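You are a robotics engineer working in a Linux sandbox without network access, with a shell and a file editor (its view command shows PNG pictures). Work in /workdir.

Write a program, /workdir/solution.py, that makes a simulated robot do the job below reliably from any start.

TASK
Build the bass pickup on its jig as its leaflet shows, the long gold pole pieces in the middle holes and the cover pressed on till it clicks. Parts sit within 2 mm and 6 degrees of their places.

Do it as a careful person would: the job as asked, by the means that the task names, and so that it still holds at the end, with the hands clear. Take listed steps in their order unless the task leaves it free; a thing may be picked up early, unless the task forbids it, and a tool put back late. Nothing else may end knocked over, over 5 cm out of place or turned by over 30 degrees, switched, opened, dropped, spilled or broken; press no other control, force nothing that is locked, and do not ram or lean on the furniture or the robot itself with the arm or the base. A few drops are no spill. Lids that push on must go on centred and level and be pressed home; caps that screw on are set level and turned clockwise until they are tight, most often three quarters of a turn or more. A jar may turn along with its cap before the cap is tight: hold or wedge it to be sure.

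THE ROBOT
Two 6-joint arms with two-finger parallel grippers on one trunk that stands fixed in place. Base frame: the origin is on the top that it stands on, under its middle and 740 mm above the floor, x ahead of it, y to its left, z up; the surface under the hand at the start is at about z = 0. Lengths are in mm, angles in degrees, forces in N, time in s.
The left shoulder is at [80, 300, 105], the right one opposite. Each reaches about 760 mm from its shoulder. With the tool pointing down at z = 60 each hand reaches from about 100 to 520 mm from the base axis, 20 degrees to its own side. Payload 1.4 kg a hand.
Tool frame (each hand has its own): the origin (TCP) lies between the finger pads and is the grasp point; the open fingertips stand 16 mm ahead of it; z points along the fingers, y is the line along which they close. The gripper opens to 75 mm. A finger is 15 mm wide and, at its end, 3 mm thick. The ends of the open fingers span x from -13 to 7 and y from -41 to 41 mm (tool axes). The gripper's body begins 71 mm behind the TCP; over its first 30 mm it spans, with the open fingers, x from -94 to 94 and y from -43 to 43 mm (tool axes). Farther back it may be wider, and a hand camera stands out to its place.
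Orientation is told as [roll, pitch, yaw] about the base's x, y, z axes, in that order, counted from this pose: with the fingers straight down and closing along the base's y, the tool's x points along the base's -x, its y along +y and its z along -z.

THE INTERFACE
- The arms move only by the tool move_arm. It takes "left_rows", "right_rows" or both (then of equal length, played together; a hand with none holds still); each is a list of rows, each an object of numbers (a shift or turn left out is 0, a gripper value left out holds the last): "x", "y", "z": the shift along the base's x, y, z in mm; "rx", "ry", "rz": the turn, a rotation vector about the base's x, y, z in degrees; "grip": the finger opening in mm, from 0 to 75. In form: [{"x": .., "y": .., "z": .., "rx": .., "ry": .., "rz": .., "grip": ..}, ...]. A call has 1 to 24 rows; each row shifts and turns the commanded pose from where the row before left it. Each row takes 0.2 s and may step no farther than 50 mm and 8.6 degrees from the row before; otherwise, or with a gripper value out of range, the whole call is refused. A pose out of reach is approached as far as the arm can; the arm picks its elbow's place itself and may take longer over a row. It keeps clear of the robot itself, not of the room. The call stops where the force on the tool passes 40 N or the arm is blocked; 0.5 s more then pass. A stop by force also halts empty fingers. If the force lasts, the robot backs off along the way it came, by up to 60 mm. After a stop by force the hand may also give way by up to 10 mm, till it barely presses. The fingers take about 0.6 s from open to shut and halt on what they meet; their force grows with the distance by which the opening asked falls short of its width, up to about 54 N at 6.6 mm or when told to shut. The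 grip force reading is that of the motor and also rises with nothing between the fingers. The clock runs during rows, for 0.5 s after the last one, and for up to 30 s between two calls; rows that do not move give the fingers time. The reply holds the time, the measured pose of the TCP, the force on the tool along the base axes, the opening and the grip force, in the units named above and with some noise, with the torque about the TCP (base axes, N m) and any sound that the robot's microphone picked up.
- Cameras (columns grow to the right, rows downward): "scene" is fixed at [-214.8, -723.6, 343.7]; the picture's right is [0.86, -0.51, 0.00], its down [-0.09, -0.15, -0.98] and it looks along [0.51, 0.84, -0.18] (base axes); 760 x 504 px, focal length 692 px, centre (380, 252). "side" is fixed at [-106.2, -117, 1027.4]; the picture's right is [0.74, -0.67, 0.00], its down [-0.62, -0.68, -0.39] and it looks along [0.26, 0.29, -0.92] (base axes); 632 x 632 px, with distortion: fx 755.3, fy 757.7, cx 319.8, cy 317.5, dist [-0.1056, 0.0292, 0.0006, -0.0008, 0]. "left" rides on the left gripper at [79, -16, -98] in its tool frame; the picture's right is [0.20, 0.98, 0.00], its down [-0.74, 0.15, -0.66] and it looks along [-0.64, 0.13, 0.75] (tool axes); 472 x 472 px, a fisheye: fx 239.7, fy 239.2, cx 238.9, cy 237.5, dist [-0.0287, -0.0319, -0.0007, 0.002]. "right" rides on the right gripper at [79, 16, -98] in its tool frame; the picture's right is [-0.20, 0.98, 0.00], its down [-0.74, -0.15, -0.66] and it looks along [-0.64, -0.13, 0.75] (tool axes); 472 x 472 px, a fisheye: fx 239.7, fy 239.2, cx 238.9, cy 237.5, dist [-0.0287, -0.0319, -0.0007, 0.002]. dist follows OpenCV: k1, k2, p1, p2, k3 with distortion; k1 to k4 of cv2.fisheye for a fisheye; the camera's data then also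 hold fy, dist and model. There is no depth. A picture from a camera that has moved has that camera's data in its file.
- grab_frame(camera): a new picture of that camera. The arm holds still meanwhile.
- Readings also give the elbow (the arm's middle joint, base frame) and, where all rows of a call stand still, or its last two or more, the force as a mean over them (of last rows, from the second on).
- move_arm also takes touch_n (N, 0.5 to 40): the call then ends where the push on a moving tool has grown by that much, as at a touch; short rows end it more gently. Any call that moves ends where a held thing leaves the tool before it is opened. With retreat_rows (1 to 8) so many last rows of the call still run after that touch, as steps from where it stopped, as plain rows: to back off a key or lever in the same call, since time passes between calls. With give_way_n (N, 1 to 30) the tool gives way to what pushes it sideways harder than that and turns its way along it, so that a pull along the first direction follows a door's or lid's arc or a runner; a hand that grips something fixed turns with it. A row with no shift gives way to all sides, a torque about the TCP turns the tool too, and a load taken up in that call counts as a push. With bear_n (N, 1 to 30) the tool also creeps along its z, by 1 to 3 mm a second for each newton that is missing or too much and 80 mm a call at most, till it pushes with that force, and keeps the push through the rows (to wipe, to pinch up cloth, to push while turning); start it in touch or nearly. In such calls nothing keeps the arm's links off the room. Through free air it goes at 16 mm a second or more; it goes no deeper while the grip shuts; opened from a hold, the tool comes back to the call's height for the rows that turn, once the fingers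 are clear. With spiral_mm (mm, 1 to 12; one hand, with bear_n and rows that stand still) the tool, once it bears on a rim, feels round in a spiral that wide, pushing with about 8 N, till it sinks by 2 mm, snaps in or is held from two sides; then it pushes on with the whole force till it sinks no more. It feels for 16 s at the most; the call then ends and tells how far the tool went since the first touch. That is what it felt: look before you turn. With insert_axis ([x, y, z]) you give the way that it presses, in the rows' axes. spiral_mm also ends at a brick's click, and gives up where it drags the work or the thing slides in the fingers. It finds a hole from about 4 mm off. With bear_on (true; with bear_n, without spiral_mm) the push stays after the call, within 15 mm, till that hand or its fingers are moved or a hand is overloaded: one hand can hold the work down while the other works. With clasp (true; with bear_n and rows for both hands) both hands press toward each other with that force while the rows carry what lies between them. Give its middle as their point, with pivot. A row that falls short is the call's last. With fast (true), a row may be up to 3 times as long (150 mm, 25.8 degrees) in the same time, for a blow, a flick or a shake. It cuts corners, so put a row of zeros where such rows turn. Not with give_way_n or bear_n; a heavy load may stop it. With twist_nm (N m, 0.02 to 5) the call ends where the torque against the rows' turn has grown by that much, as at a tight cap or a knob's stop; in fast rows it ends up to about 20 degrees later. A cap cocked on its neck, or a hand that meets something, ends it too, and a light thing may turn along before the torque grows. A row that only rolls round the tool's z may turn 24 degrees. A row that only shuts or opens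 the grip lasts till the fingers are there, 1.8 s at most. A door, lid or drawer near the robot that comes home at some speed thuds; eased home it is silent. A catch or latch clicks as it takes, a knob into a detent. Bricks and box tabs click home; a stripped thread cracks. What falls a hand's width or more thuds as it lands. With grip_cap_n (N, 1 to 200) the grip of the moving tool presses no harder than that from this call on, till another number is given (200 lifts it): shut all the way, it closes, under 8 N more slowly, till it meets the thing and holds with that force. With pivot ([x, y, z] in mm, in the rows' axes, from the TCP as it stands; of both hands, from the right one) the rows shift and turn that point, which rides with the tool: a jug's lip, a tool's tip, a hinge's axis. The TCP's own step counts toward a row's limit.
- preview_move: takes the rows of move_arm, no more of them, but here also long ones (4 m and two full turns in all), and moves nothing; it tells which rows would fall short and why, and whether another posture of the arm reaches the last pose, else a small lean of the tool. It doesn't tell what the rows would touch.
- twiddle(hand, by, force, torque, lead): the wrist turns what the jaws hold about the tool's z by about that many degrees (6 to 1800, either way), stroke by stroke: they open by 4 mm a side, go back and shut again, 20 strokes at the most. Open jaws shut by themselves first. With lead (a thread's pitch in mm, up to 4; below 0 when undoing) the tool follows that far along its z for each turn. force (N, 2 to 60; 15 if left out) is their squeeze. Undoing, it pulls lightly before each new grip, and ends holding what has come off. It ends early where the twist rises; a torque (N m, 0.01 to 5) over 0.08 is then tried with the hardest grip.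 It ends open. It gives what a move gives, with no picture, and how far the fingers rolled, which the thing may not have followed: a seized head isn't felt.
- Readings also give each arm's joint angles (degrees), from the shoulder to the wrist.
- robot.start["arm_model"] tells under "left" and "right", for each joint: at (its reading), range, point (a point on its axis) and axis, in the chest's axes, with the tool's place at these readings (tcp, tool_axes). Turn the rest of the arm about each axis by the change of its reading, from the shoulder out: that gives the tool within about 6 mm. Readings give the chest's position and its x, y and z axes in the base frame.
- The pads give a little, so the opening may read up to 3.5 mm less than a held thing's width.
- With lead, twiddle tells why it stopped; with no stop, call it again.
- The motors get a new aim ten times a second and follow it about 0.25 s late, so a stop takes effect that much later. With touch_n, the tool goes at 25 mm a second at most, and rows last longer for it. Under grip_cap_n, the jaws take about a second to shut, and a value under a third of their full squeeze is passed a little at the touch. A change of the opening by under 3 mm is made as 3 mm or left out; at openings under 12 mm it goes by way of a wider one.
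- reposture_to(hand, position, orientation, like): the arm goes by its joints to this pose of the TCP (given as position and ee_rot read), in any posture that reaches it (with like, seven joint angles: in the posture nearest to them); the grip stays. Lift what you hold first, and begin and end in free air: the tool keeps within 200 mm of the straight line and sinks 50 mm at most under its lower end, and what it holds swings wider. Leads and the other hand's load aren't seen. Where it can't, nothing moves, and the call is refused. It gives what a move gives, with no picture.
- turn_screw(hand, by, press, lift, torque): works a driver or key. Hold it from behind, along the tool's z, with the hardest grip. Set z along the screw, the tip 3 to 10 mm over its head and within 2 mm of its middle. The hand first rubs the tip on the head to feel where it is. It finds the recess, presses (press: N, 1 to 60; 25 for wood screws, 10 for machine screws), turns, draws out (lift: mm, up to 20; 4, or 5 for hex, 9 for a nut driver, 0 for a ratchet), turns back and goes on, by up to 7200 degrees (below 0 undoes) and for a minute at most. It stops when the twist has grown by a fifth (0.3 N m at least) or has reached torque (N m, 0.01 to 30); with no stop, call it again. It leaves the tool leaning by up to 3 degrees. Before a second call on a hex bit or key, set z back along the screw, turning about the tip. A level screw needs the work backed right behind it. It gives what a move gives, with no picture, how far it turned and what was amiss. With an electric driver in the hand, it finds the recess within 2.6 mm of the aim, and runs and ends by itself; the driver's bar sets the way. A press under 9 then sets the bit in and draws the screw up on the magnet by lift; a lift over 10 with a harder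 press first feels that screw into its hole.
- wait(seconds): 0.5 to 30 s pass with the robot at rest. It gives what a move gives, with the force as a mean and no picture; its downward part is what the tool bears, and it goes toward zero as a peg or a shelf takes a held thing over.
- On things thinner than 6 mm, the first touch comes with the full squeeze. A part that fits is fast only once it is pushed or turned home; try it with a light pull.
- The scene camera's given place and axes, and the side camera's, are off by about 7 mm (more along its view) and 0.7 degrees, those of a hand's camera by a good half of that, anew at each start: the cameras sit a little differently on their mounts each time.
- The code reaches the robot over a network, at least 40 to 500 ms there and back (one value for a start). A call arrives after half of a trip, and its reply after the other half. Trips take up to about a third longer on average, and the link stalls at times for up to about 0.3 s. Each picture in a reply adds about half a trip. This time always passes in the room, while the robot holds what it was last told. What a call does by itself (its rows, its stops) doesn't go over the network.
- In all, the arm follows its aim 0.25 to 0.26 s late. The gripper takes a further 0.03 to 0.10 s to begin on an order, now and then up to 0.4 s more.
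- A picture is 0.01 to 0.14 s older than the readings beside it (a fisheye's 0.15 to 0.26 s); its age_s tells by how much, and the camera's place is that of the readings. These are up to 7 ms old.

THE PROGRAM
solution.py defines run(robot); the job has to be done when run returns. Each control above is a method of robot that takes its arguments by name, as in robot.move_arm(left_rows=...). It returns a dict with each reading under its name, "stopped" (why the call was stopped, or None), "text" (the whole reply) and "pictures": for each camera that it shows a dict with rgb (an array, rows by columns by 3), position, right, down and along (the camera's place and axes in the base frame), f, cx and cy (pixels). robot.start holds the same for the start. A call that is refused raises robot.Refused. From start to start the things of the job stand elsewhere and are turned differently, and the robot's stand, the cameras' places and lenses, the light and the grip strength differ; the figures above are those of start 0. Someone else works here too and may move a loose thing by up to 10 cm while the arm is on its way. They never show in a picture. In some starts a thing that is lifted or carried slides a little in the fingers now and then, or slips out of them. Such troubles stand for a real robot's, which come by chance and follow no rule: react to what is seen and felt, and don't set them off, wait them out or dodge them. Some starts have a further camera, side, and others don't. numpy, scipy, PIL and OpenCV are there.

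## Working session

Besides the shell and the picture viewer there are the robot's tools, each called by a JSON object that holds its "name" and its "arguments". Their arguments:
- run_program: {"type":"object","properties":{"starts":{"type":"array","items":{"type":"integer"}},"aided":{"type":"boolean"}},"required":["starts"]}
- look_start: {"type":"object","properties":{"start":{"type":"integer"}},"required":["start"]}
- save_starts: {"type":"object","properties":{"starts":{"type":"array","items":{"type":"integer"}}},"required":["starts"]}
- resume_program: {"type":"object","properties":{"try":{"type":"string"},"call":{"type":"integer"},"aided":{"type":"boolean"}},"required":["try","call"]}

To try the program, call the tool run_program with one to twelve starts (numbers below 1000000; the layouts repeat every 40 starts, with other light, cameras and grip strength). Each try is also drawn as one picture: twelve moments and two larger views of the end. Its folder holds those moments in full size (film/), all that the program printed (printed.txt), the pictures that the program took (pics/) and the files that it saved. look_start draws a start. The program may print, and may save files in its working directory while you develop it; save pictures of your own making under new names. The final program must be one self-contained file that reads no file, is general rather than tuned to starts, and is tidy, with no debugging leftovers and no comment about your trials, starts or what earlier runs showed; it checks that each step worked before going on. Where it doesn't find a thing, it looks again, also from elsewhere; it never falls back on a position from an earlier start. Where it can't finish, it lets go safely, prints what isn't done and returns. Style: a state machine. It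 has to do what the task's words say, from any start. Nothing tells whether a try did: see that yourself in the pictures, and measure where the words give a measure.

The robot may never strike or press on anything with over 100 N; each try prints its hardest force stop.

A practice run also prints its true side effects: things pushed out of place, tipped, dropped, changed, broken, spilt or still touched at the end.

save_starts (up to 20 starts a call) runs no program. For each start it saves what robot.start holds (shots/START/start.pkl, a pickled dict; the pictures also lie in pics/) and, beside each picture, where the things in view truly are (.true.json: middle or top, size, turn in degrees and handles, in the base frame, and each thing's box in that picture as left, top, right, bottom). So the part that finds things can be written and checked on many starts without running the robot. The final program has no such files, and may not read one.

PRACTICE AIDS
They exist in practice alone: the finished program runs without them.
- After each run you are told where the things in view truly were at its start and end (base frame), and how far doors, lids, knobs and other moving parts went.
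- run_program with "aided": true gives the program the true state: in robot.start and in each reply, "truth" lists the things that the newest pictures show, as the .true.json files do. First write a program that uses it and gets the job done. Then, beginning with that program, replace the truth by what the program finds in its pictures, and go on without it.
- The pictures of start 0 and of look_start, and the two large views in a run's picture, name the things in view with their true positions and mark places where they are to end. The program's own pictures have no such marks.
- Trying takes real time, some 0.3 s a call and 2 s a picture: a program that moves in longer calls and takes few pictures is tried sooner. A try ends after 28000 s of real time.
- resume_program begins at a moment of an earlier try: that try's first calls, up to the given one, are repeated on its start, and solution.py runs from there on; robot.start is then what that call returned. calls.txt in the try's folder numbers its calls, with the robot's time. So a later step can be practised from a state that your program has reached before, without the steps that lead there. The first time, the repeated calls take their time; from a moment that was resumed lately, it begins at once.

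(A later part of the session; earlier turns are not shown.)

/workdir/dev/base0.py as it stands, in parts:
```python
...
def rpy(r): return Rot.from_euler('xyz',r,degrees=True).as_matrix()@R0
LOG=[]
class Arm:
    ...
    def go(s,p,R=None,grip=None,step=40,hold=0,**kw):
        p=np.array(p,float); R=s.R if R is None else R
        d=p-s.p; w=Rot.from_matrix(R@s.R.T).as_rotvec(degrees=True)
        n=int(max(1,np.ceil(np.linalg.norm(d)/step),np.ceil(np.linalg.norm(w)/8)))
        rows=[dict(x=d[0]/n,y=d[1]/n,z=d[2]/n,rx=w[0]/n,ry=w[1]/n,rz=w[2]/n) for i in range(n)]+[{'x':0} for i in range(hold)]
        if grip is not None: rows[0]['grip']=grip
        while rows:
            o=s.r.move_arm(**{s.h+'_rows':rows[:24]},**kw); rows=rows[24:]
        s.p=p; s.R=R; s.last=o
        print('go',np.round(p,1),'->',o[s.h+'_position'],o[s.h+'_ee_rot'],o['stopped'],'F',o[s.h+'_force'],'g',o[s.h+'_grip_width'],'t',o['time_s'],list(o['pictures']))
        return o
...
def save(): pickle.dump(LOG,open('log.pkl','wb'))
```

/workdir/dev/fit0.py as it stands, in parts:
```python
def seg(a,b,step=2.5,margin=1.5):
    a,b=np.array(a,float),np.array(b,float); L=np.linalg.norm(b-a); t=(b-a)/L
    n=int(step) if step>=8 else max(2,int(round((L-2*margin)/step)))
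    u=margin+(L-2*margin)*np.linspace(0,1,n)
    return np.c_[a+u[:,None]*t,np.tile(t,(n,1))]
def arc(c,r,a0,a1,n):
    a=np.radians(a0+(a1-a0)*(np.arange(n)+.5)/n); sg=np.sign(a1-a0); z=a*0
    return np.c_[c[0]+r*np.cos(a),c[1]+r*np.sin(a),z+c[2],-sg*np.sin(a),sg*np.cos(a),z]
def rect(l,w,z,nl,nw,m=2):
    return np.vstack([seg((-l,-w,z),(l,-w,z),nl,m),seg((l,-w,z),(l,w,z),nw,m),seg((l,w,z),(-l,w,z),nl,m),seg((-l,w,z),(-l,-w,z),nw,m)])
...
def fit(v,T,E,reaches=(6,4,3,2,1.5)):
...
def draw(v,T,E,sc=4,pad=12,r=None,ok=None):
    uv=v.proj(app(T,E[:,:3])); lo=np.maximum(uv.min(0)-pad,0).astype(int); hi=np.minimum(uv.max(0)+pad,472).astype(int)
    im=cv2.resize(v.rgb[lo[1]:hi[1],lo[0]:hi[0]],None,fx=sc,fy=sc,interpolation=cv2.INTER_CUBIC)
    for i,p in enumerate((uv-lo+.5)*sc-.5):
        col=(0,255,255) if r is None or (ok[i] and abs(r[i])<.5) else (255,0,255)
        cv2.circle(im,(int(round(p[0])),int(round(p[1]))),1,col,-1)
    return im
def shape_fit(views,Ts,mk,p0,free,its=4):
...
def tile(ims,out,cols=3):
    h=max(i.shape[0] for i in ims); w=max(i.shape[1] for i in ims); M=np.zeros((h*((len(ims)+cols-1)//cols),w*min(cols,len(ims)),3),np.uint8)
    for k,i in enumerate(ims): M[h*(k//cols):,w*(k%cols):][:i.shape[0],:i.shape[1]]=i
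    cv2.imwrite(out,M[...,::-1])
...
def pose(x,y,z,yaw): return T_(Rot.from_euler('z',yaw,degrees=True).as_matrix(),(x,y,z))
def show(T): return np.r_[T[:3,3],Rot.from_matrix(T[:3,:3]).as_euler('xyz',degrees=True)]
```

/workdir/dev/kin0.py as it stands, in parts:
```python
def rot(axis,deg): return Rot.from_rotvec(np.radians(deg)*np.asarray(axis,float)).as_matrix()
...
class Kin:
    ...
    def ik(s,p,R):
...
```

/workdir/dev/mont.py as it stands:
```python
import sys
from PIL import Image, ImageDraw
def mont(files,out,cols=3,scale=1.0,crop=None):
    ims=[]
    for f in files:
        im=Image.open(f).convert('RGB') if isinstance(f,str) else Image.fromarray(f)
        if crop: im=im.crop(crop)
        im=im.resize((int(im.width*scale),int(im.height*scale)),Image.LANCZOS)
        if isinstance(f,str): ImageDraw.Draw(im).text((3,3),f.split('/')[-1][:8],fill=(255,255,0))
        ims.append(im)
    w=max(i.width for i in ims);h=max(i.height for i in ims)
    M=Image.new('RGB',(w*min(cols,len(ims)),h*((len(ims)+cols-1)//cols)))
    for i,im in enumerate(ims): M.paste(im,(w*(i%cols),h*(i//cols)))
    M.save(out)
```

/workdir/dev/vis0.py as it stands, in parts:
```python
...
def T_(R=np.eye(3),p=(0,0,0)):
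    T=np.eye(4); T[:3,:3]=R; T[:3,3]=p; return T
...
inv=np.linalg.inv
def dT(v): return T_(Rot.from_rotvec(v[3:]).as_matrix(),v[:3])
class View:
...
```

View /workdir/pics/a.png

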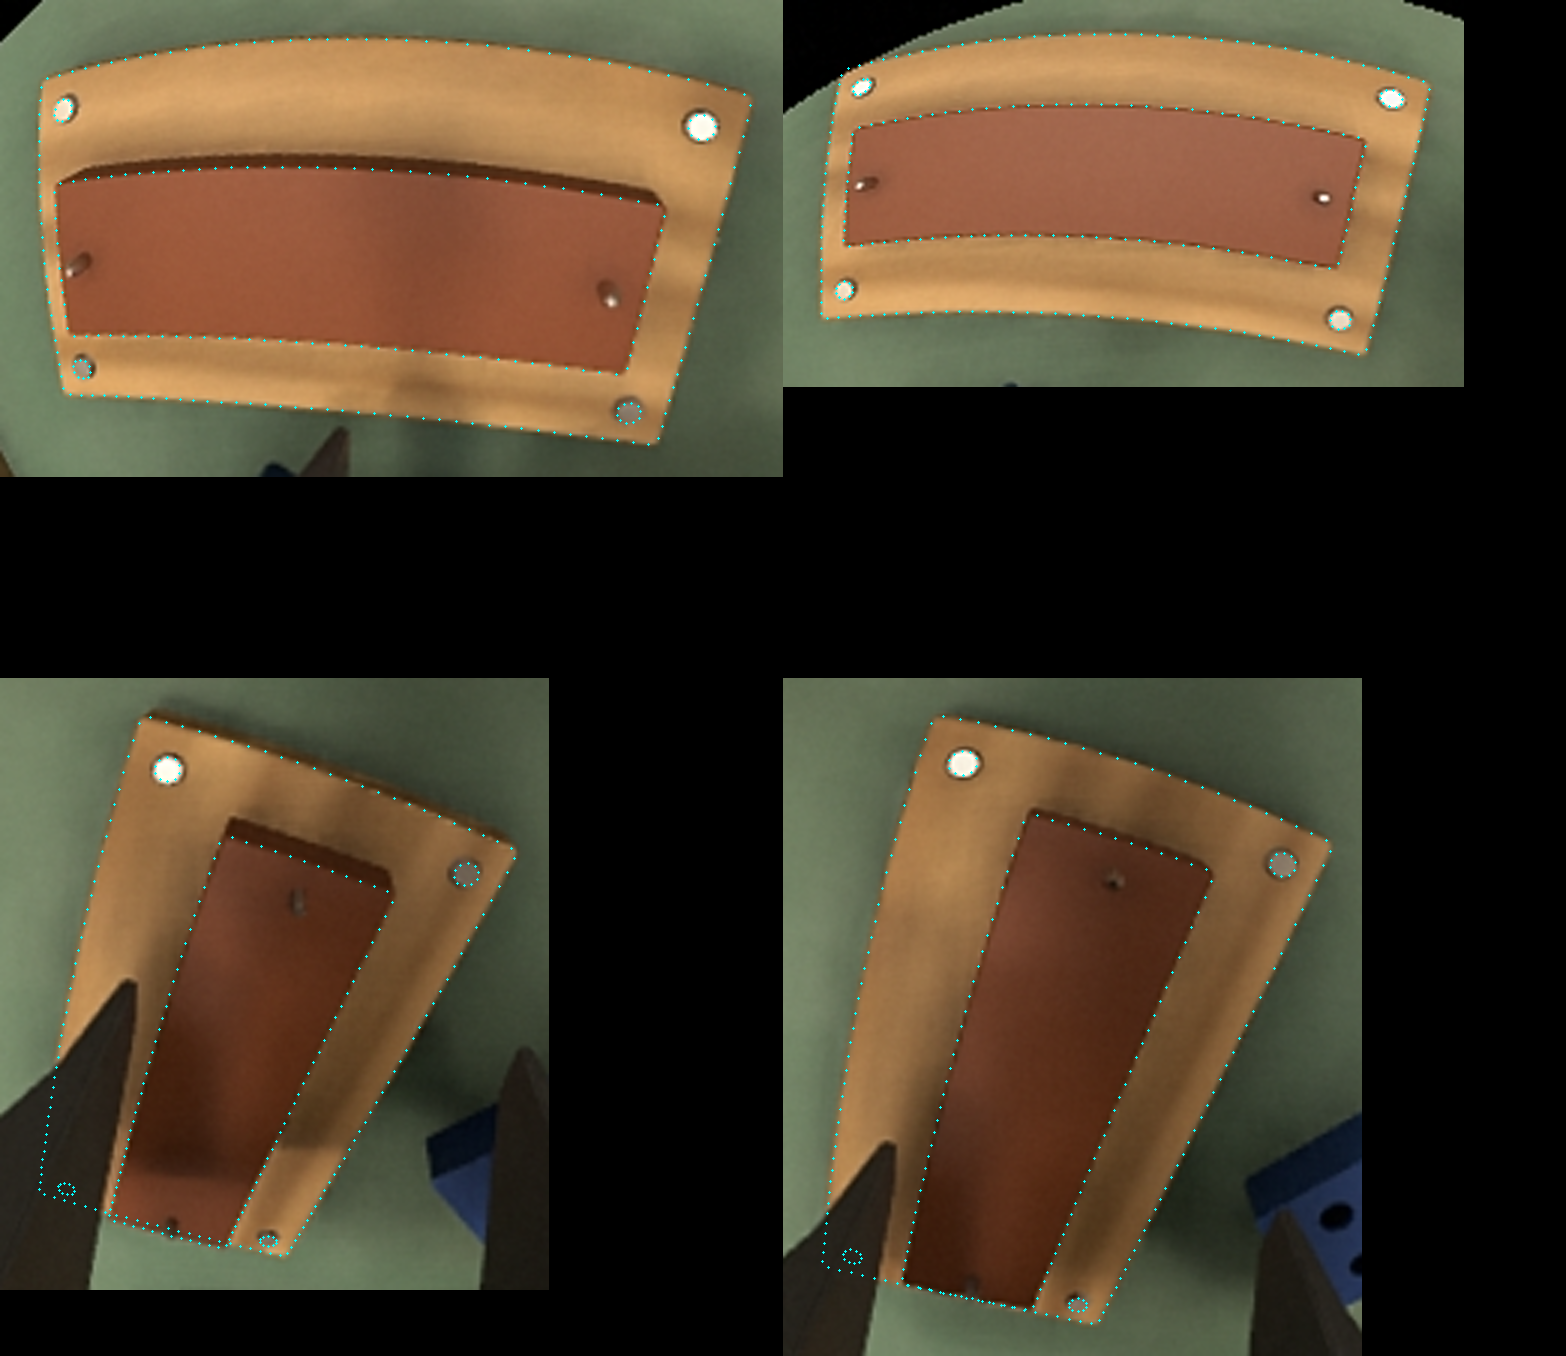

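```bash
cd /workdir; cat > dev/t5.py <<'E'
exec(open('dev/base0.py').read()); exec(open('dev/kin0.py').read());exec(open('dev/vis0.py').read()); exec(open('dev/fit0.py').read())
def mk(p):
    return np.vstack([rect(p['L'],p['W'],p['zb'],40,24),rect(p['l'],p['w'],p['zt'],36,12)]+[arc((a*p['sx'],b*p['sy'],p['zs']),p['sr'],0,360,10) for a in(-1,1) for b in(-1,1)])
p=dict(L=82,W=45.85,zb=10,l=65.8,w=19.55,zt=25.2,sx=72,sy=36,zs=12.6,sr=2.9)
W=dT(np.array([257,113,2,*np.radians([-1.9,0.87,-88.03])]))
L=[o for o in pickle.load(open('runs/004_start1/log.pkl','rb')) if o['pictures']][:40]
k=Kin('left'); q0=k.ik([265,130,75.],rpy([0,0,-90]))
o=L[-1]; Mt=inv(T_(rpy(o['left_ee_rot']),o['left_position']))@View(o['pictures']['left']).T; print(Mt)
J=pose(262,110,0,-88)
for i,o in enumerate(L):
    v=View(o['pictures']['left']); T,r,ok=fit(v,inv(v.T)@W,mk(p),(12,8,6,4,3,2,1.5)); W=v.T@T
    Tr=v.T@inv(Mt); Tt=J@inv(T)@inv(Mt); qr=k.ik(Tr[:3,3],Tr[:3,:3]); qt=k.ik(Tt[:3,3],Tt[:3,:3])
    if i%2==0 or 6<i<14: print(i,'read',qr-q0,'true-read',qt-qr,Tt[:3,3]-Tr[:3,3])
E
python3 dev/t5.py
```

```text
[[  0.20  -0.74  -0.64  79.28]
 [  0.98   0.16   0.13 -16.82]
 [  0.00  -0.66   0.75 -97.44]
 [  0.00   0.00   0.00   1.00]]
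0 read [-0.09  0.05  0.18  1.17 -1.07  0.64] true-read [ 0.56 -1.16  1.47 -2.17  0.90  0.91] [ 1.08 -1.78 -1.45]
2 read [ 0.05  0.06  0.18  1.33 -1.25  1.13] true-read [ 0.59 -1.17  1.51 -2.37  1.13  0.90] [ 1.92 -1.83 -1.57]
4 read [ 0.43  0.13  0.09  1.60 -1.95  2.47] true-read [ 0.47 -1.11  1.41 -2.48  1.00  0.70] [ 2.74 -2.37 -1.72]
6 read [ 0.96  0.20  0.06  2.81 -3.25  3.60] true-read [ 0.37 -1.22  1.54 -2.87  0.79  0.71] [ 3.31 -3.18 -2.32]
7 read [ 0.98  0.42 -0.11  3.18 -3.64  4.28] true-read [ 0.35 -1.05  1.40 -2.59  0.72  0.61] [ 2.88 -2.86 -2.43]
8 read [ 0.98  0.42 -0.13  3.11 -3.63  4.30] true-read [ 0.37 -1.07  1.40 -2.52  0.67  0.75] [ 2.45 -2.80 -2.29]
9 read [ 0.96  0.35 -0.09  2.93 -3.55  4.25] true-read [ 0.37 -1.03  1.37 -2.37  0.56  0.79] [ 1.81 -2.66 -2.29]
10 read [ 0.88  0.38 -0.17  2.87 -3.46  3.72] true-read [ 0.54 -1.08  1.48 -2.35  0.58  1.01] [ 0.82 -2.75 -2.38]
11 read [ 0.70  0.38 -0.12  2.78 -3.39  3.12] true-read [ 0.61 -0.86  1.17 -2.05  0.39  0.85] [ 0.43 -3.50 -2.03]
12 read [ 0.69  0.38 -0.19  2.74 -2.85  2.68] true-read [ 0.62 -0.96  1.32 -2.09  0.36  0.76] [ 0.03 -3.19 -2.17]
13 read [ 0.66  0.34 -0.10  2.48 -2.39  1.69] true-read [ 0.68 -1.01  1.33 -2.08  0.46  0.89] [-0.05 -3.19 -1.90]
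14 read [ 0.52  0.43 -0.21  2.25 -1.57  1.19] true-read [ 0.82 -1.11  1.43 -2.06  0.59  0.88] [-0.58 -2.98 -1.72]
16 read [ 0.05  0.34 -0.10  0.78 -0.26 -0.16] true-read [ 0.87 -1.19  1.48 -2.06  0.85  1.09] [-0.47 -2.60 -1.20]
18 read [-0.30  0.26 -0.06 -0.30  0.92 -1.30] true-read [ 0.84 -1.14  1.46 -2.06  0.84  0.85] [-0.15 -2.63 -1.17]
20 read [-0.57  0.24  0.02 -1.65  2.17 -2.28] true-read [ 0.80 -1.20  1.49 -2.06  1.02  0.79] [ 0.27 -2.16 -0.63]
22 read [-0.96  0.13  0.30 -2.96  3.13 -4.00] true-read [ 0.82 -1.21  1.49 -1.97  1.09  0.84] [ 0.03 -1.86 -0.31]
24 read [-1.08 -0.22  0.82 -3.67  3.73 -4.50] true-read [ 0.73 -1.18  1.44 -1.97  1.15  0.64] [ 0.72 -1.58 -0.10]
26 read [-1.04 -0.24  0.80 -3.47  3.61 -4.16] true-read [ 0.66 -1.13  1.42 -2.09  1.24  0.60] [ 1.54 -1.57 -0.23]
28 read [-0.88 -0.19  0.81 -3.15  2.93 -2.91] true-read [ 0.48 -1.12  1.34 -2.22  1.41  0.61] [ 3.07 -1.12  0.00]
30 read [-0.49 -0.22  0.73 -1.96  1.73 -1.35] true-read [ 0.23 -1.21  1.57 -2.59  1.29  0.49] [ 3.99 -0.73 -0.97]
32 read [-0.32 -0.24  0.75 -0.73  0.71 -0.10] true-read [ 0.45 -1.12  1.42 -2.40  1.25  0.66] [ 3.08 -1.57 -1.04]
34 read [-0.13 -0.12  0.51  0.72 -0.66  0.68] true-read [ 0.50 -1.36  1.74 -2.68  1.23  0.77] [ 2.63 -1.50 -1.67]
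36 read [ 0.29 -0.18  0.56  1.51 -1.82  2.15] true-read [ 0.46 -1.14  1.40 -2.48  1.02  0.71] [ 2.92 -2.34 -1.55]
38 read [ 0.94  0.02 -0.09  3.11 -3.12  3.57] true-read [ 0.48 -1.22  1.57 -2.80  0.99  0.90] [ 2.94 -2.83 -2.31]
```

```bash
cd /workdir; sed -i "s/^        print('go'/        if 0: print('go'/" dev/base0.py; cat dev/base0.py dev/kin0.py > solution.py; cat >> solution.py <<'E'
def run(robot):
    a=Arm(robot,'left'); b=Arm(robot,'right'); k=Kin('left')
    def view(tag,p,r,grip=None):
        R=rpy(r) if len(r)==3 and np.ndim(r)==1 else r
        o=a.go(p,R,hold=4,grip=grip); d=dict(o); d['tag']=tag; d['pc']=np.array(p); d['Rc']=R
        d['pictures']=robot.grab_frame(camera='left')['pictures']; LOG.append(d)
    def around(tag,c,yaws,z=55):
        for y in yaws:
            h=np.radians(y); view(tag,[c[0]+25*np.cos(h),c[1]+25*np.sin(h),z],[0,0,y])
    around('coil',(381,241),[60,10,-40,-80],45)
    around('cover',(380,114),[-124,-70,-30,20],50)
    view('rack',[350,-40,70],[0,-10,-70]); view('rack',[310,-50,60],[0,-5,-30]); view('rack',[330,-70,60],[0,0,-110])
    around('black',(109,20),[-130,-95,-50,-10],45)
    around('jig',(262,110),[-130,-90,-45,0,45],65)
    a.go([260,200,120],rpy([0,0,45]))
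    around('plate',(212,317),[60,10,-30,-80],70)
    for g in (75,55,40,23,10,0): view('grip',[300,250,120],[0,0,0],g)
    h=-55
    b.go([400,-290,200]); b.go([365,-85,215],rpy([0,0,35]),hold=3)
    for g in (75,20):
      for roll in (0,-90,90):
        R=rot(Z,h)@rot(Y,90)@rot(Z,roll)
        a.go([250,60,130],R,grip=g)
        o=a.go([300,-90,125],R,hold=4); d=dict(o); d['tag']='finger'; d['pictures']=robot.grab_frame(camera='right')['pictures']; LOG.append(d)
        print(o['stopped'],o['left_position'],o['right_position'])
        a.go([250,60,130])
    save()
E
```

```text
(no output)
```

{"name": "run_program", "arguments": {"starts": [1]}}

```text
start 1: the program ran to its end; ended at 143 s after 87 calls; force stops 0; side effects: none; picture: runs/005_start1/film.png
truly, at the start (base frame, mm): brass baseplate middle [212.0, 317.0, 17.0], turned 150.0 degrees; black coil middle [109.0, 20.0, 8.0], turned 84.0 degrees; cream coil middle [381.0, 241.0, 8.0], turned -79.0 degrees; short silver pole piece middle [339.0, -75.0, 16.0], turned -73.0 degrees; long gold pole piece middle [403.0, -11.0, 17.0], turned -73.0 degrees; long gold pole piece middle [288.0, -47.0, 17.0], turned -73.0 degrees; short silver pole piece middle [377.0, -63.0, 16.0], turned -73.0 degrees; short silver pole piece middle [365.0, -23.0, 16.0], turned -73.0 degrees; long gold pole piece middle [301.0, -87.0, 17.0], turned -73.0 degrees; long gold pole piece middle [415.0, -51.0, 17.0], turned -73.0 degrees; short silver pole piece middle [326.0, -35.0, 16.0], turned -73.0 degrees; blue pickup cover middle [380.0, 114.0, 9.0], turned -124.0 degrees; cream pickup ring middle [385.0, -292.0, 18.0], turned -90.0 degrees; ribbed parts board middle [430.0, -250.0, 7.0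], turned -90.0 degrees; cream pickup ring middle [385.0, -208.0, 18.0], turned -90.0 degrees; white pickguard middle [481.0, -248.0, 16.0], turned -90.0 degrees
truly, at the end (base frame, mm): brass baseplate middle [212.0, 317.0, 17.0], turned 150.0 degrees; black coil middle [109.0, 20.0, 8.0], turned 84.0 degrees; cream coil middle [381.0, 241.0, 8.0], turned -79.0 degrees; short silver pole piece middle [339.0, -75.0, 16.0], turned -73.0 degrees; long gold pole piece middle [403.0, -11.0, 17.0], turned -73.0 degrees; long gold pole piece middle [288.0, -47.0, 17.0], turned -73.0 degrees; short silver pole piece middle [377.0, -63.0, 16.0], turned -73.0 degrees; short silver pole piece middle [365.0, -23.0, 16.0], turned -73.0 degrees; long gold pole piece middle [301.0, -87.0, 17.0], turned -73.0 degrees; long gold pole piece middle [415.0, -51.0, 17.0], turned -73.0 degrees; short silver pole piece middle [326.0, -35.0, 16.0], turned -73.0 degrees; blue pickup cover middle [380.0, 114.0, 9.0], turned -124.0 degrees; cream pickup ring middle [385.0, -208.0, 18.0], turned -90.0 degrees; gold pickup middle [275.0, -185.0, 10.0], turned -90.0 degrees; ribbed parts board middle [430.0, -250.0, 7.0], turned -90.0 degrees; cream pickup ring middle [385.0, -292.0, 18.0], turned -90.0 degrees
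None [320.1, -90.3, 123.1] [376.5, -175.2, 145.5]
None [317.4, -94.5, 137.1] [376.8, -175.0, 145.8]
None [323.3, -96.2, 132.6] [377.0, -174.9, 146.6]
None [317.8, -94.9, 127.0] [377.2, -175.0, 147.0]
None [319.4, -99.6, 133.6] [377.5, -175.0, 147.3]
None [322.5, -99.2, 141.8] [377.6, -175.0, 147.7]
```

```bash
cd /workdir; python3 -c "
import sys,glob; sys.path.insert(0,'dev')
from mont import *
f=sorted(glob.glob('runs/005_start1/pics/*right.png')); print(f)
mont(f[1:],'pics/a.png',3,1.3)
"
```

```text
['runs/005_start1/pics/000_right.png', 'runs/005_start1/pics/081_right.png', 'runs/005_start1/pics/086_right.png', 'runs/005_start1/pics/091_right.png', 'runs/005_start1/pics/096_right.png', 'runs/005_start1/pics/101_right.png', 'runs/005_start1/pics/106_right.png']
```

View /workdir/pics/a.png

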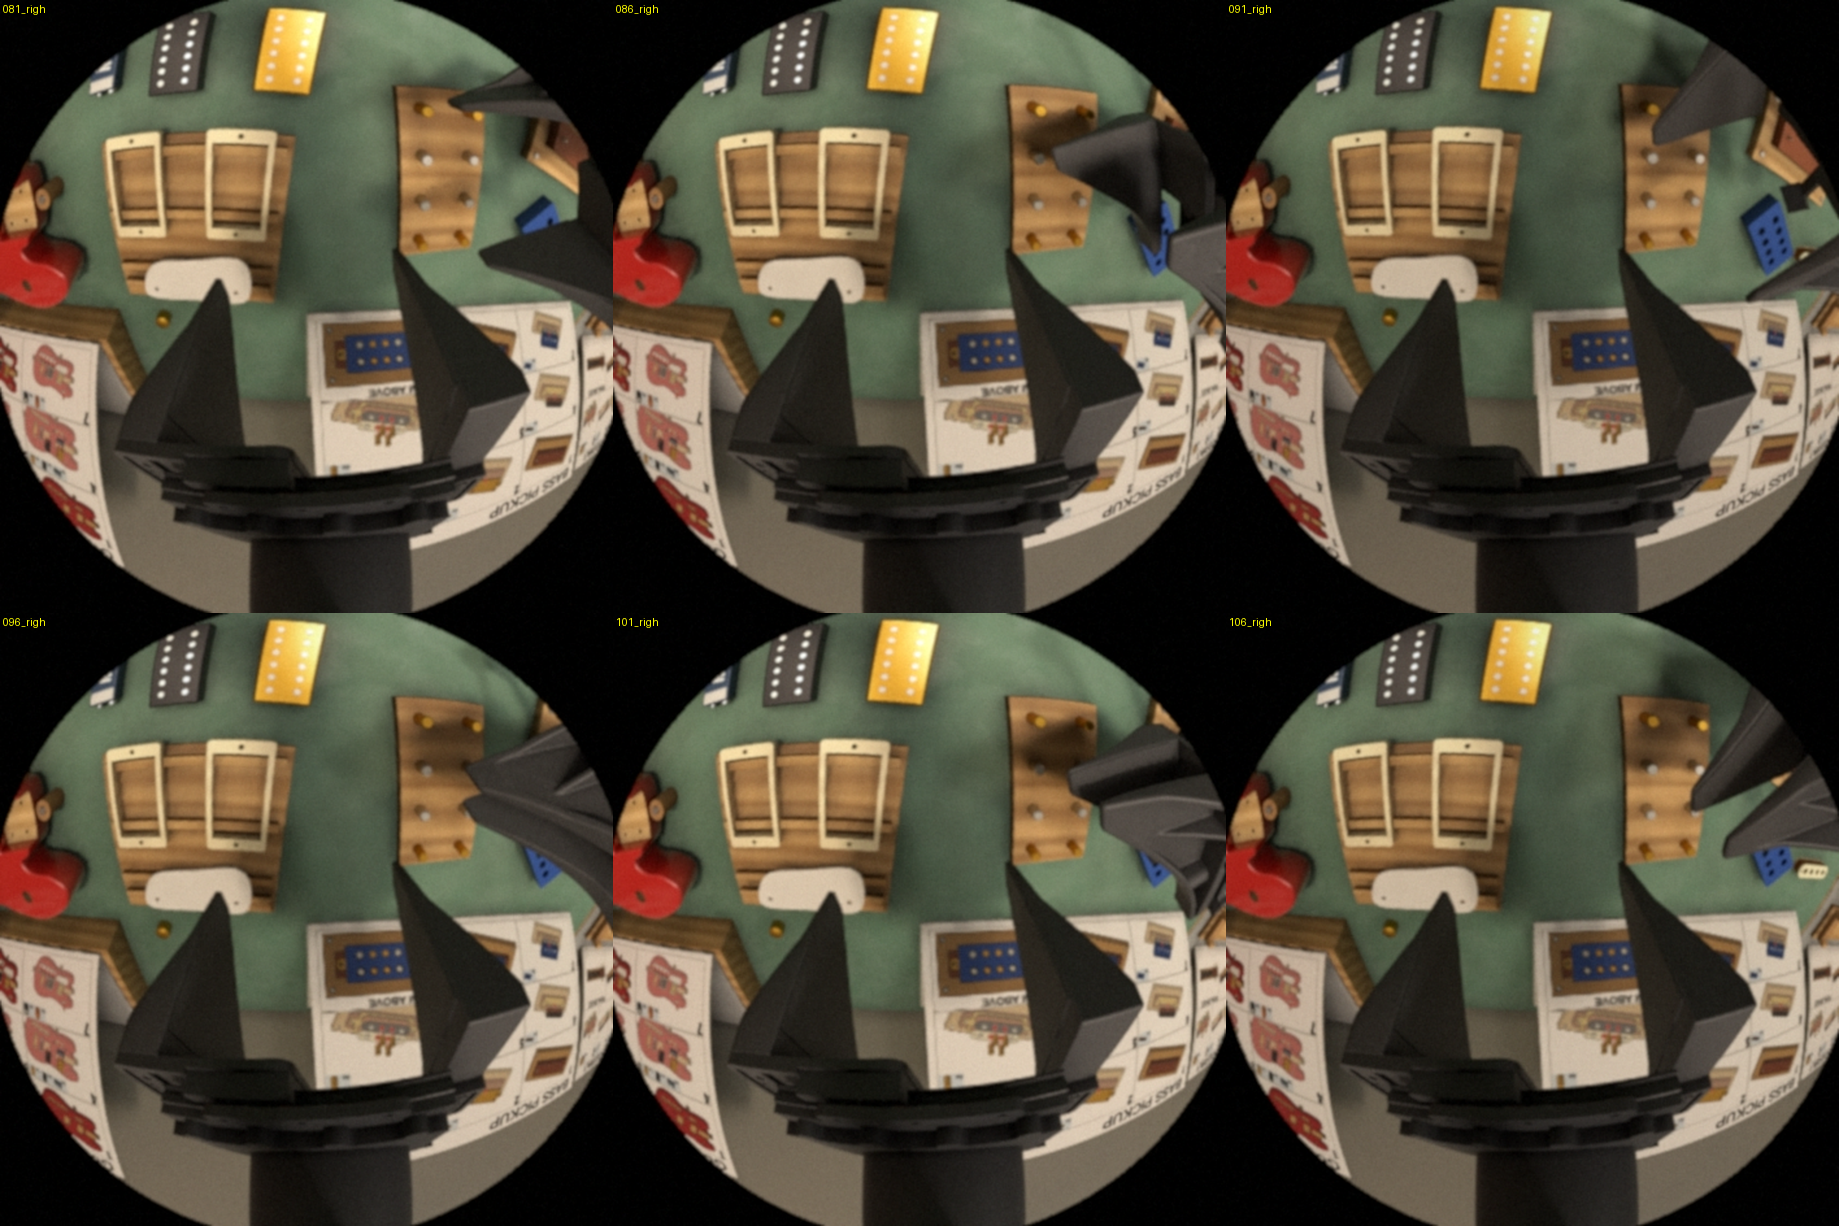

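```bash
cd /workdir; cat > dev/t6.py <<'E'
exec(open('dev/base0.py').read()); exec(open('dev/kin0.py').read());exec(open('dev/vis0.py').read()); exec(open('dev/fit0.py').read())
L=pickle.load(open('runs/005_start1/log.pkl','rb'))
ims=[]
for o in [o for o in L if o['tag']=='finger'][1:]:
    v=View(o['pictures']['right']); Tt=T_(rpy(o['left_ee_rot']),o['left_position']); T=inv(v.T)@Tt
    c=inv(T)[:3,3]
    if abs(c[0])>abs(c[1]): continue
    y=np.sign(c[1])*o['left_grip_width']/2
    P=T@T_(np.array([[1,0,0],[0,0,1],[0,-1,0]]),(0,y,-10))
    im=v.rect(P,90,90,0,.2); im=(255*(im/255.)**.6).astype(np.uint8)
    for x in range(25,450,50): cv2.line(im,(x,0),(x,8),(255,255,255)); cv2.line(im,(0,x),(8,x),(255,255,255))
    ims.append(im); print(c,o['left_grip_width'])
for o in [o for o in L if o['tag']=='grip'][::1]:
    v=View(o['pictures']['left']); print(o['left_grip_width'],o['left_gripper_force'])
    if o['left_grip_width']<60 and not 30<o['left_grip_width']<50:
        im=cv2.resize(v.rgb[170:350,150:330],None,fx=2.5,fy=2.5,interpolation=cv2.INTER_CUBIC); ims.append((255*(im/255.)**.6).astype(np.uint8))
tile(ims,'pics/a.png',4)
E
python3 dev/t6.py
```

```text
[  70.63 -103.89   70.95] 74.5
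[ -72.01 -117.51   64.76] 19.7
[ 90.90 -91.55  65.68] 19.7
75.1 0.0
55.1 0.0
40.0 0.0
23.0 0.1
10.0 0.0
0.0 44.8
```

View /workdir/pics/a.png

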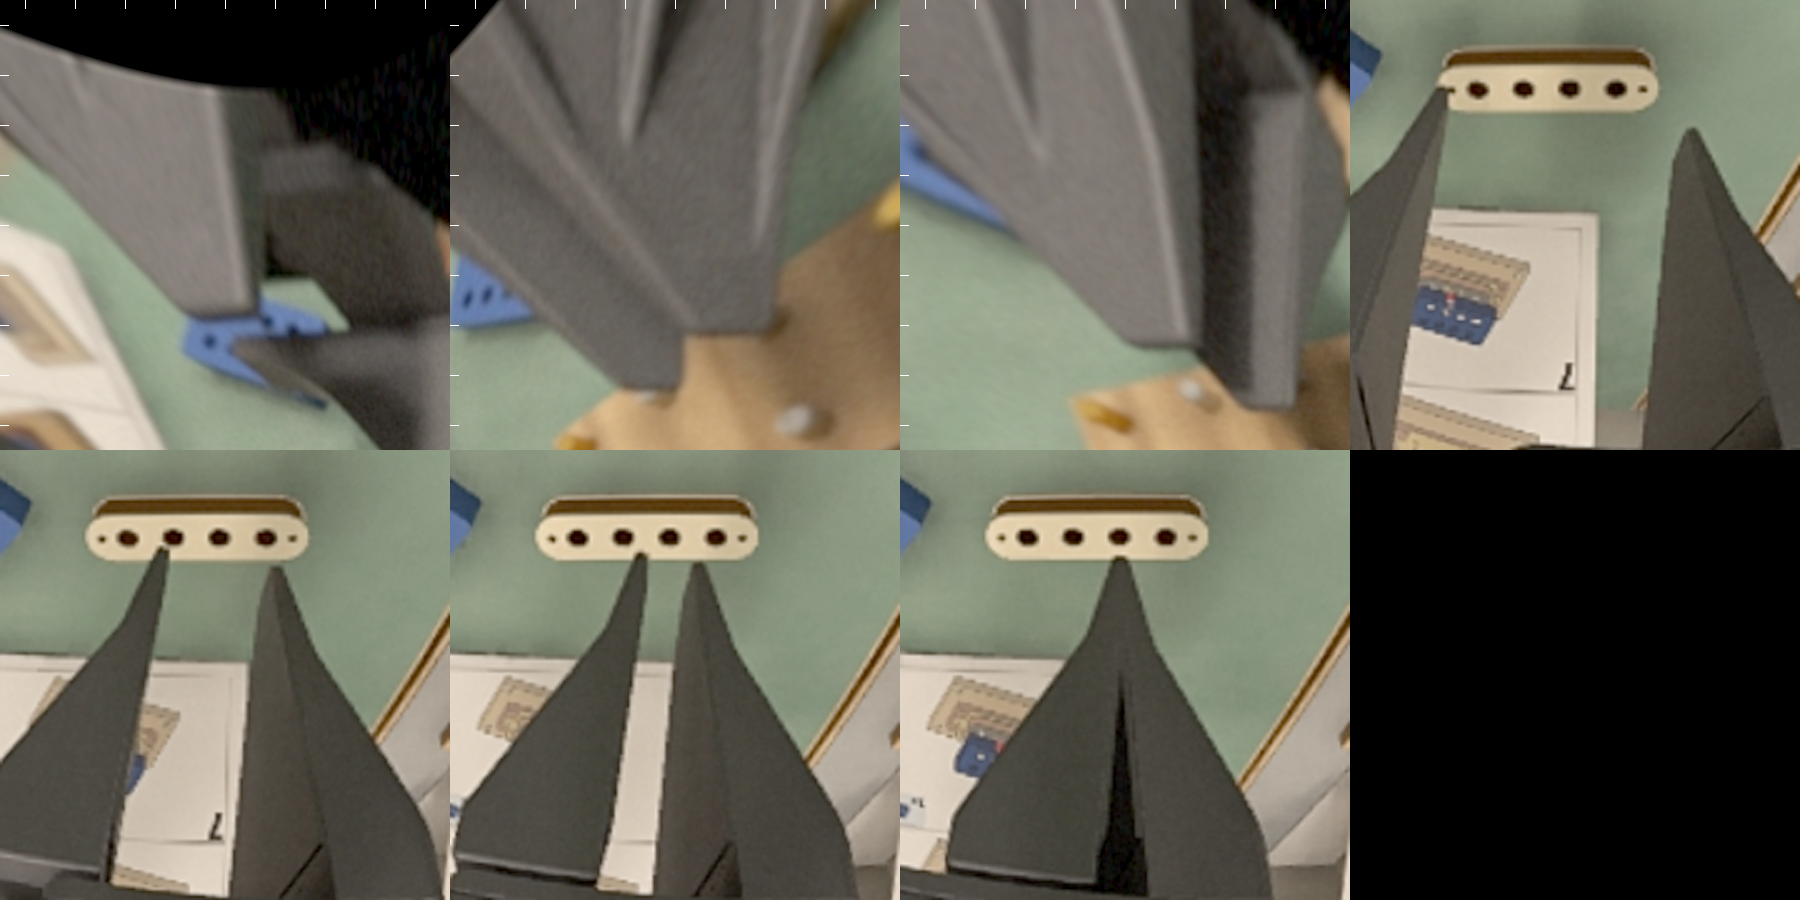

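```bash
cd /workdir; cat > dev/t7.py <<'E'
exec(open('dev/base0.py').read()); exec(open('dev/kin0.py').read());exec(open('dev/vis0.py').read()); exec(open('dev/fit0.py').read())
L=pickle.load(open('runs/005_start1/log.pkl','rb'))
def rrect(l,w,r,z,nl,nw,nc):
    E=[seg((-l+r,-w,z),(l-r,-w,z),nl,1),seg((l-r,w,z),(-l+r,w,z),nl,1)]
    if nw: E+=[seg((l,-w+r,z),(l,w-r,z),nw,1),seg((-l,w-r,z),(-l,-w+r,z),nw,1)]
    return np.vstack(E+[arc((a*(l-r),b*(w-r),z),r,s,s+90,nc) for a,b,s in((1,1,0),(-1,1,90),(-1,-1,180),(1,-1,270))])
def coil(p): return np.vstack([rrect(p['l'],p['w'],p['w'],16,24,0,6)]+[arc((a*p['pitch'],0,16),p['r'],360,0,14) for a in(-1.5,-.5,.5,1.5)]+[arc((a*p['px'],0,16),p['pr'],360,0,8) for a in(-1,1)])
def cover(p): return np.vstack([rrect(p['l'],p['w'],p['c'],19,30,16,2)]+[arc((a*p['pitch'],b*p['py'],19),p['r'],360,0,14) for a in(-1.5,-.5,.5,1.5) for b in(-1,1)])
def rack(p): return np.vstack([rect(p['l'],p['w'],p['z'],36,20)]+[arc((b*p['py'],a*p['pitch'],p['zg'] if abs(a)>1 else p['zs']),p['r'],0,360,12) for a in(-1.5,-.5,.5,1.5) for b in(-1,1)])
def jig(p): return np.vstack([rect(p['L'],p['W'],p['zb'],40,24),rect(p['l'],p['w'],p['zt'],36,12)]+[arc((a*p['sx'],b*p['sy'],p['zs']),p['sr'],0,360,10) for a in(-1,1) for b in(-1,1)])
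def plate(p):
    l,w,c,e,h,z=p['l'],p['w'],p['c'],p['e'],p['h'],2.5
    E=[seg((-l+c,-w,z),(l-c,-w,z),30,1),seg((l,-w+c,z),(l,-e,z),8,1.5),seg((l,e,z),(l,w-c,z),8,1.5),arc((l-c,-w+c,z),c,-90,0,2),arc((l-c,w-c,z),c,0,90,2),arc((p['ex'],0,z),e,-90,90,12),arc((h,0,z),p['r'],360,0,8)]
    E=np.vstack(E); return np.vstack([E,E*[-1,-1,1,-1,-1,1]])
def init(v,W,E,rng=12):
    best=None
    for dx in np.arange(-rng,rng+1,4):
        for dy in np.arange(-rng,rng+1,4):
            T,r,ok=fit(v,inv(v.T)@T_(p=(dx,dy,0))@W,E,(6,4,2)); sc=(ok&(abs(r)<.6)).mean()
            if best is None or sc>best[0]: best=(sc,T)
    return best[1]
out={}; ims=[]
def do(tag,mk,p,free,W):
    vs=[View(o['pictures']['left']) for o in L if o['tag']==tag]
    Ts=[init(v,W,mk(p)) for v in vs]
    p,Ts=shape_fit(vs,Ts,mk,p,free)
    for v,T in zip(vs,Ts): print('  ',tag,show(v.T@T))
    out[tag]=(p,Ts); ims.append(draw(vs[0],Ts[0],mk(p),3)); ims.append(draw(vs[2],Ts[2],mk(p),3))
if __name__=='__main__':
  do('coil',coil,dict(l=46,w=11.5,pitch=19,r=5,px=39,pr=2),['w','pitch','r','px','pr'],pose(381,241,0,-79))
  do('black',coil,dict(l=46,w=11.5,pitch=19,r=5,px=39,pr=2),['w','pitch','r','px','pr'],pose(109,20,0,84))
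  do('cover',cover,dict(l=49,w=26,c=3,pitch=19,py=12,r=5.3),['w','c','pitch','py','r'],pose(380,114,0,-124))
  do('rack',rack,dict(l=40,w=78,z=12,py=21,pitch=40,zg=28,zs=26,r=4),['l','w','z','py','zs','r'],pose(352,-49,0,-73))
  do('jig',jig,dict(L=82,W=45.85,zb=10,l=65.8,w=19.55,zt=25.2,sx=72,sy=36,zs=12.6,sr=2.9),['W','l','w','zt','sx','sy','zs','sr'],pose(260,110,0,-88))
  do('plate',plate,dict(l=50,w=27,c=3,e=7,h=56,ex=55,r=2),['l','c','e','h','ex','r'],pose(212,317,10,150)@dT(np.array([0,0,0,0,.22,0])))
  pickle.dump(out,open('dev/shapes.pkl','wb')); tile(ims,'pics/a.png',4)
E
time python3 dev/t7.py
```

```text
{'l': 46.0, 'w': 11.67, 'pitch': 19.01, 'r': 4.74, 'px': 39.47, 'pr': 1.88} mad 0.08
   coil [384.37 245.65   2.04  -2.10   0.44 -76.75]
   coil [381.76 241.11   3.15  -2.46   0.45 -77.21]
   coil [378.79 240.66   3.04  -2.84   0.58 -77.26]
   coil [377.69 242.12   1.81  -2.16   0.61 -77.26]
{'l': 46.0, 'w': 11.52, 'pitch': 19.05, 'r': 4.88, 'px': 39.59, 'pr': 1.98} mad 0.083
   black [109.28  28.59   7.16   1.93  -0.95  85.93]
   black [111.43  27.36   7.66   1.77  -1.49  85.87]
   black [113.19  25.34   8.32   2.21  -1.09  86.04]
   black [115.92  25.05   7.28   2.22  -0.76  86.10]
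{'l': 49.0, 'w': 26.23, 'c': 3.47, 'pitch': 18.99, 'py': 11.97, 'r': 5.38} mad 0.097
   cover [ 374.55  120.89    0.93   -2.46   -0.54 -122.77]
   cover [ 377.05  119.40    3.21   -2.44   -0.81 -122.26]
   cover [ 379.61  117.84    3.78   -2.27   -0.79 -122.19]
   cover [ 384.13  118.45    3.40   -1.73   -0.94 -122.17]
{'l': 37.54, 'w': 77.62, 'z': 11.95, 'py': 21.04, 'pitch': 40.0, 'zg': 28.0, 'zs': 25.57, 'r': 3.74} mad 0.128
   rack [349.82 -44.87   3.58  -2.09   1.13 -70.99]
   rack [353.22 -42.53   3.53  -1.79   0.89 -70.81]
   rack [347.97 -40.94   4.42  -1.70   1.58 -70.96]
{'L': 82.0, 'W': 45.96, 'zb': 10.0, 'l': 66.01, 'w': 19.5, 'zt': 24.87, 'sx': 72.11, 'sy': 36.14, 'zs': 12.43, 'sr': 2.96} mad 0.119
   jig [254.87 118.33   2.22  -2.08   1.06 -88.03]
   jig [256.36 115.04   3.15  -2.22   0.88 -87.92]
   jig [259.90 113.30   4.11  -2.84   0.68 -87.89]
   jig [263.43 114.21   4.08  -2.48   0.52 -87.77]
   jig [263.94 117.45   2.38  -2.23   0.52 -87.81]
{'l': 49.97, 'w': 27.0, 'c': 4.5, 'e': 8.37, 'h': 55.88, 'ex': 54.08, 'r': 2.22} mad 0.084
   plate [216.06 317.21  13.43 -10.57   3.19 152.34]
   plate [214.91 315.12  14.04 -10.84   2.84 151.91]
   plate [212.30 314.97  13.79 -10.85   2.70 151.88]
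   plate [207.14 317.66  12.06 -11.05   2.29 151.95]
real	0m12.448s
user	0m15.788s
sys	0m0.188s
```

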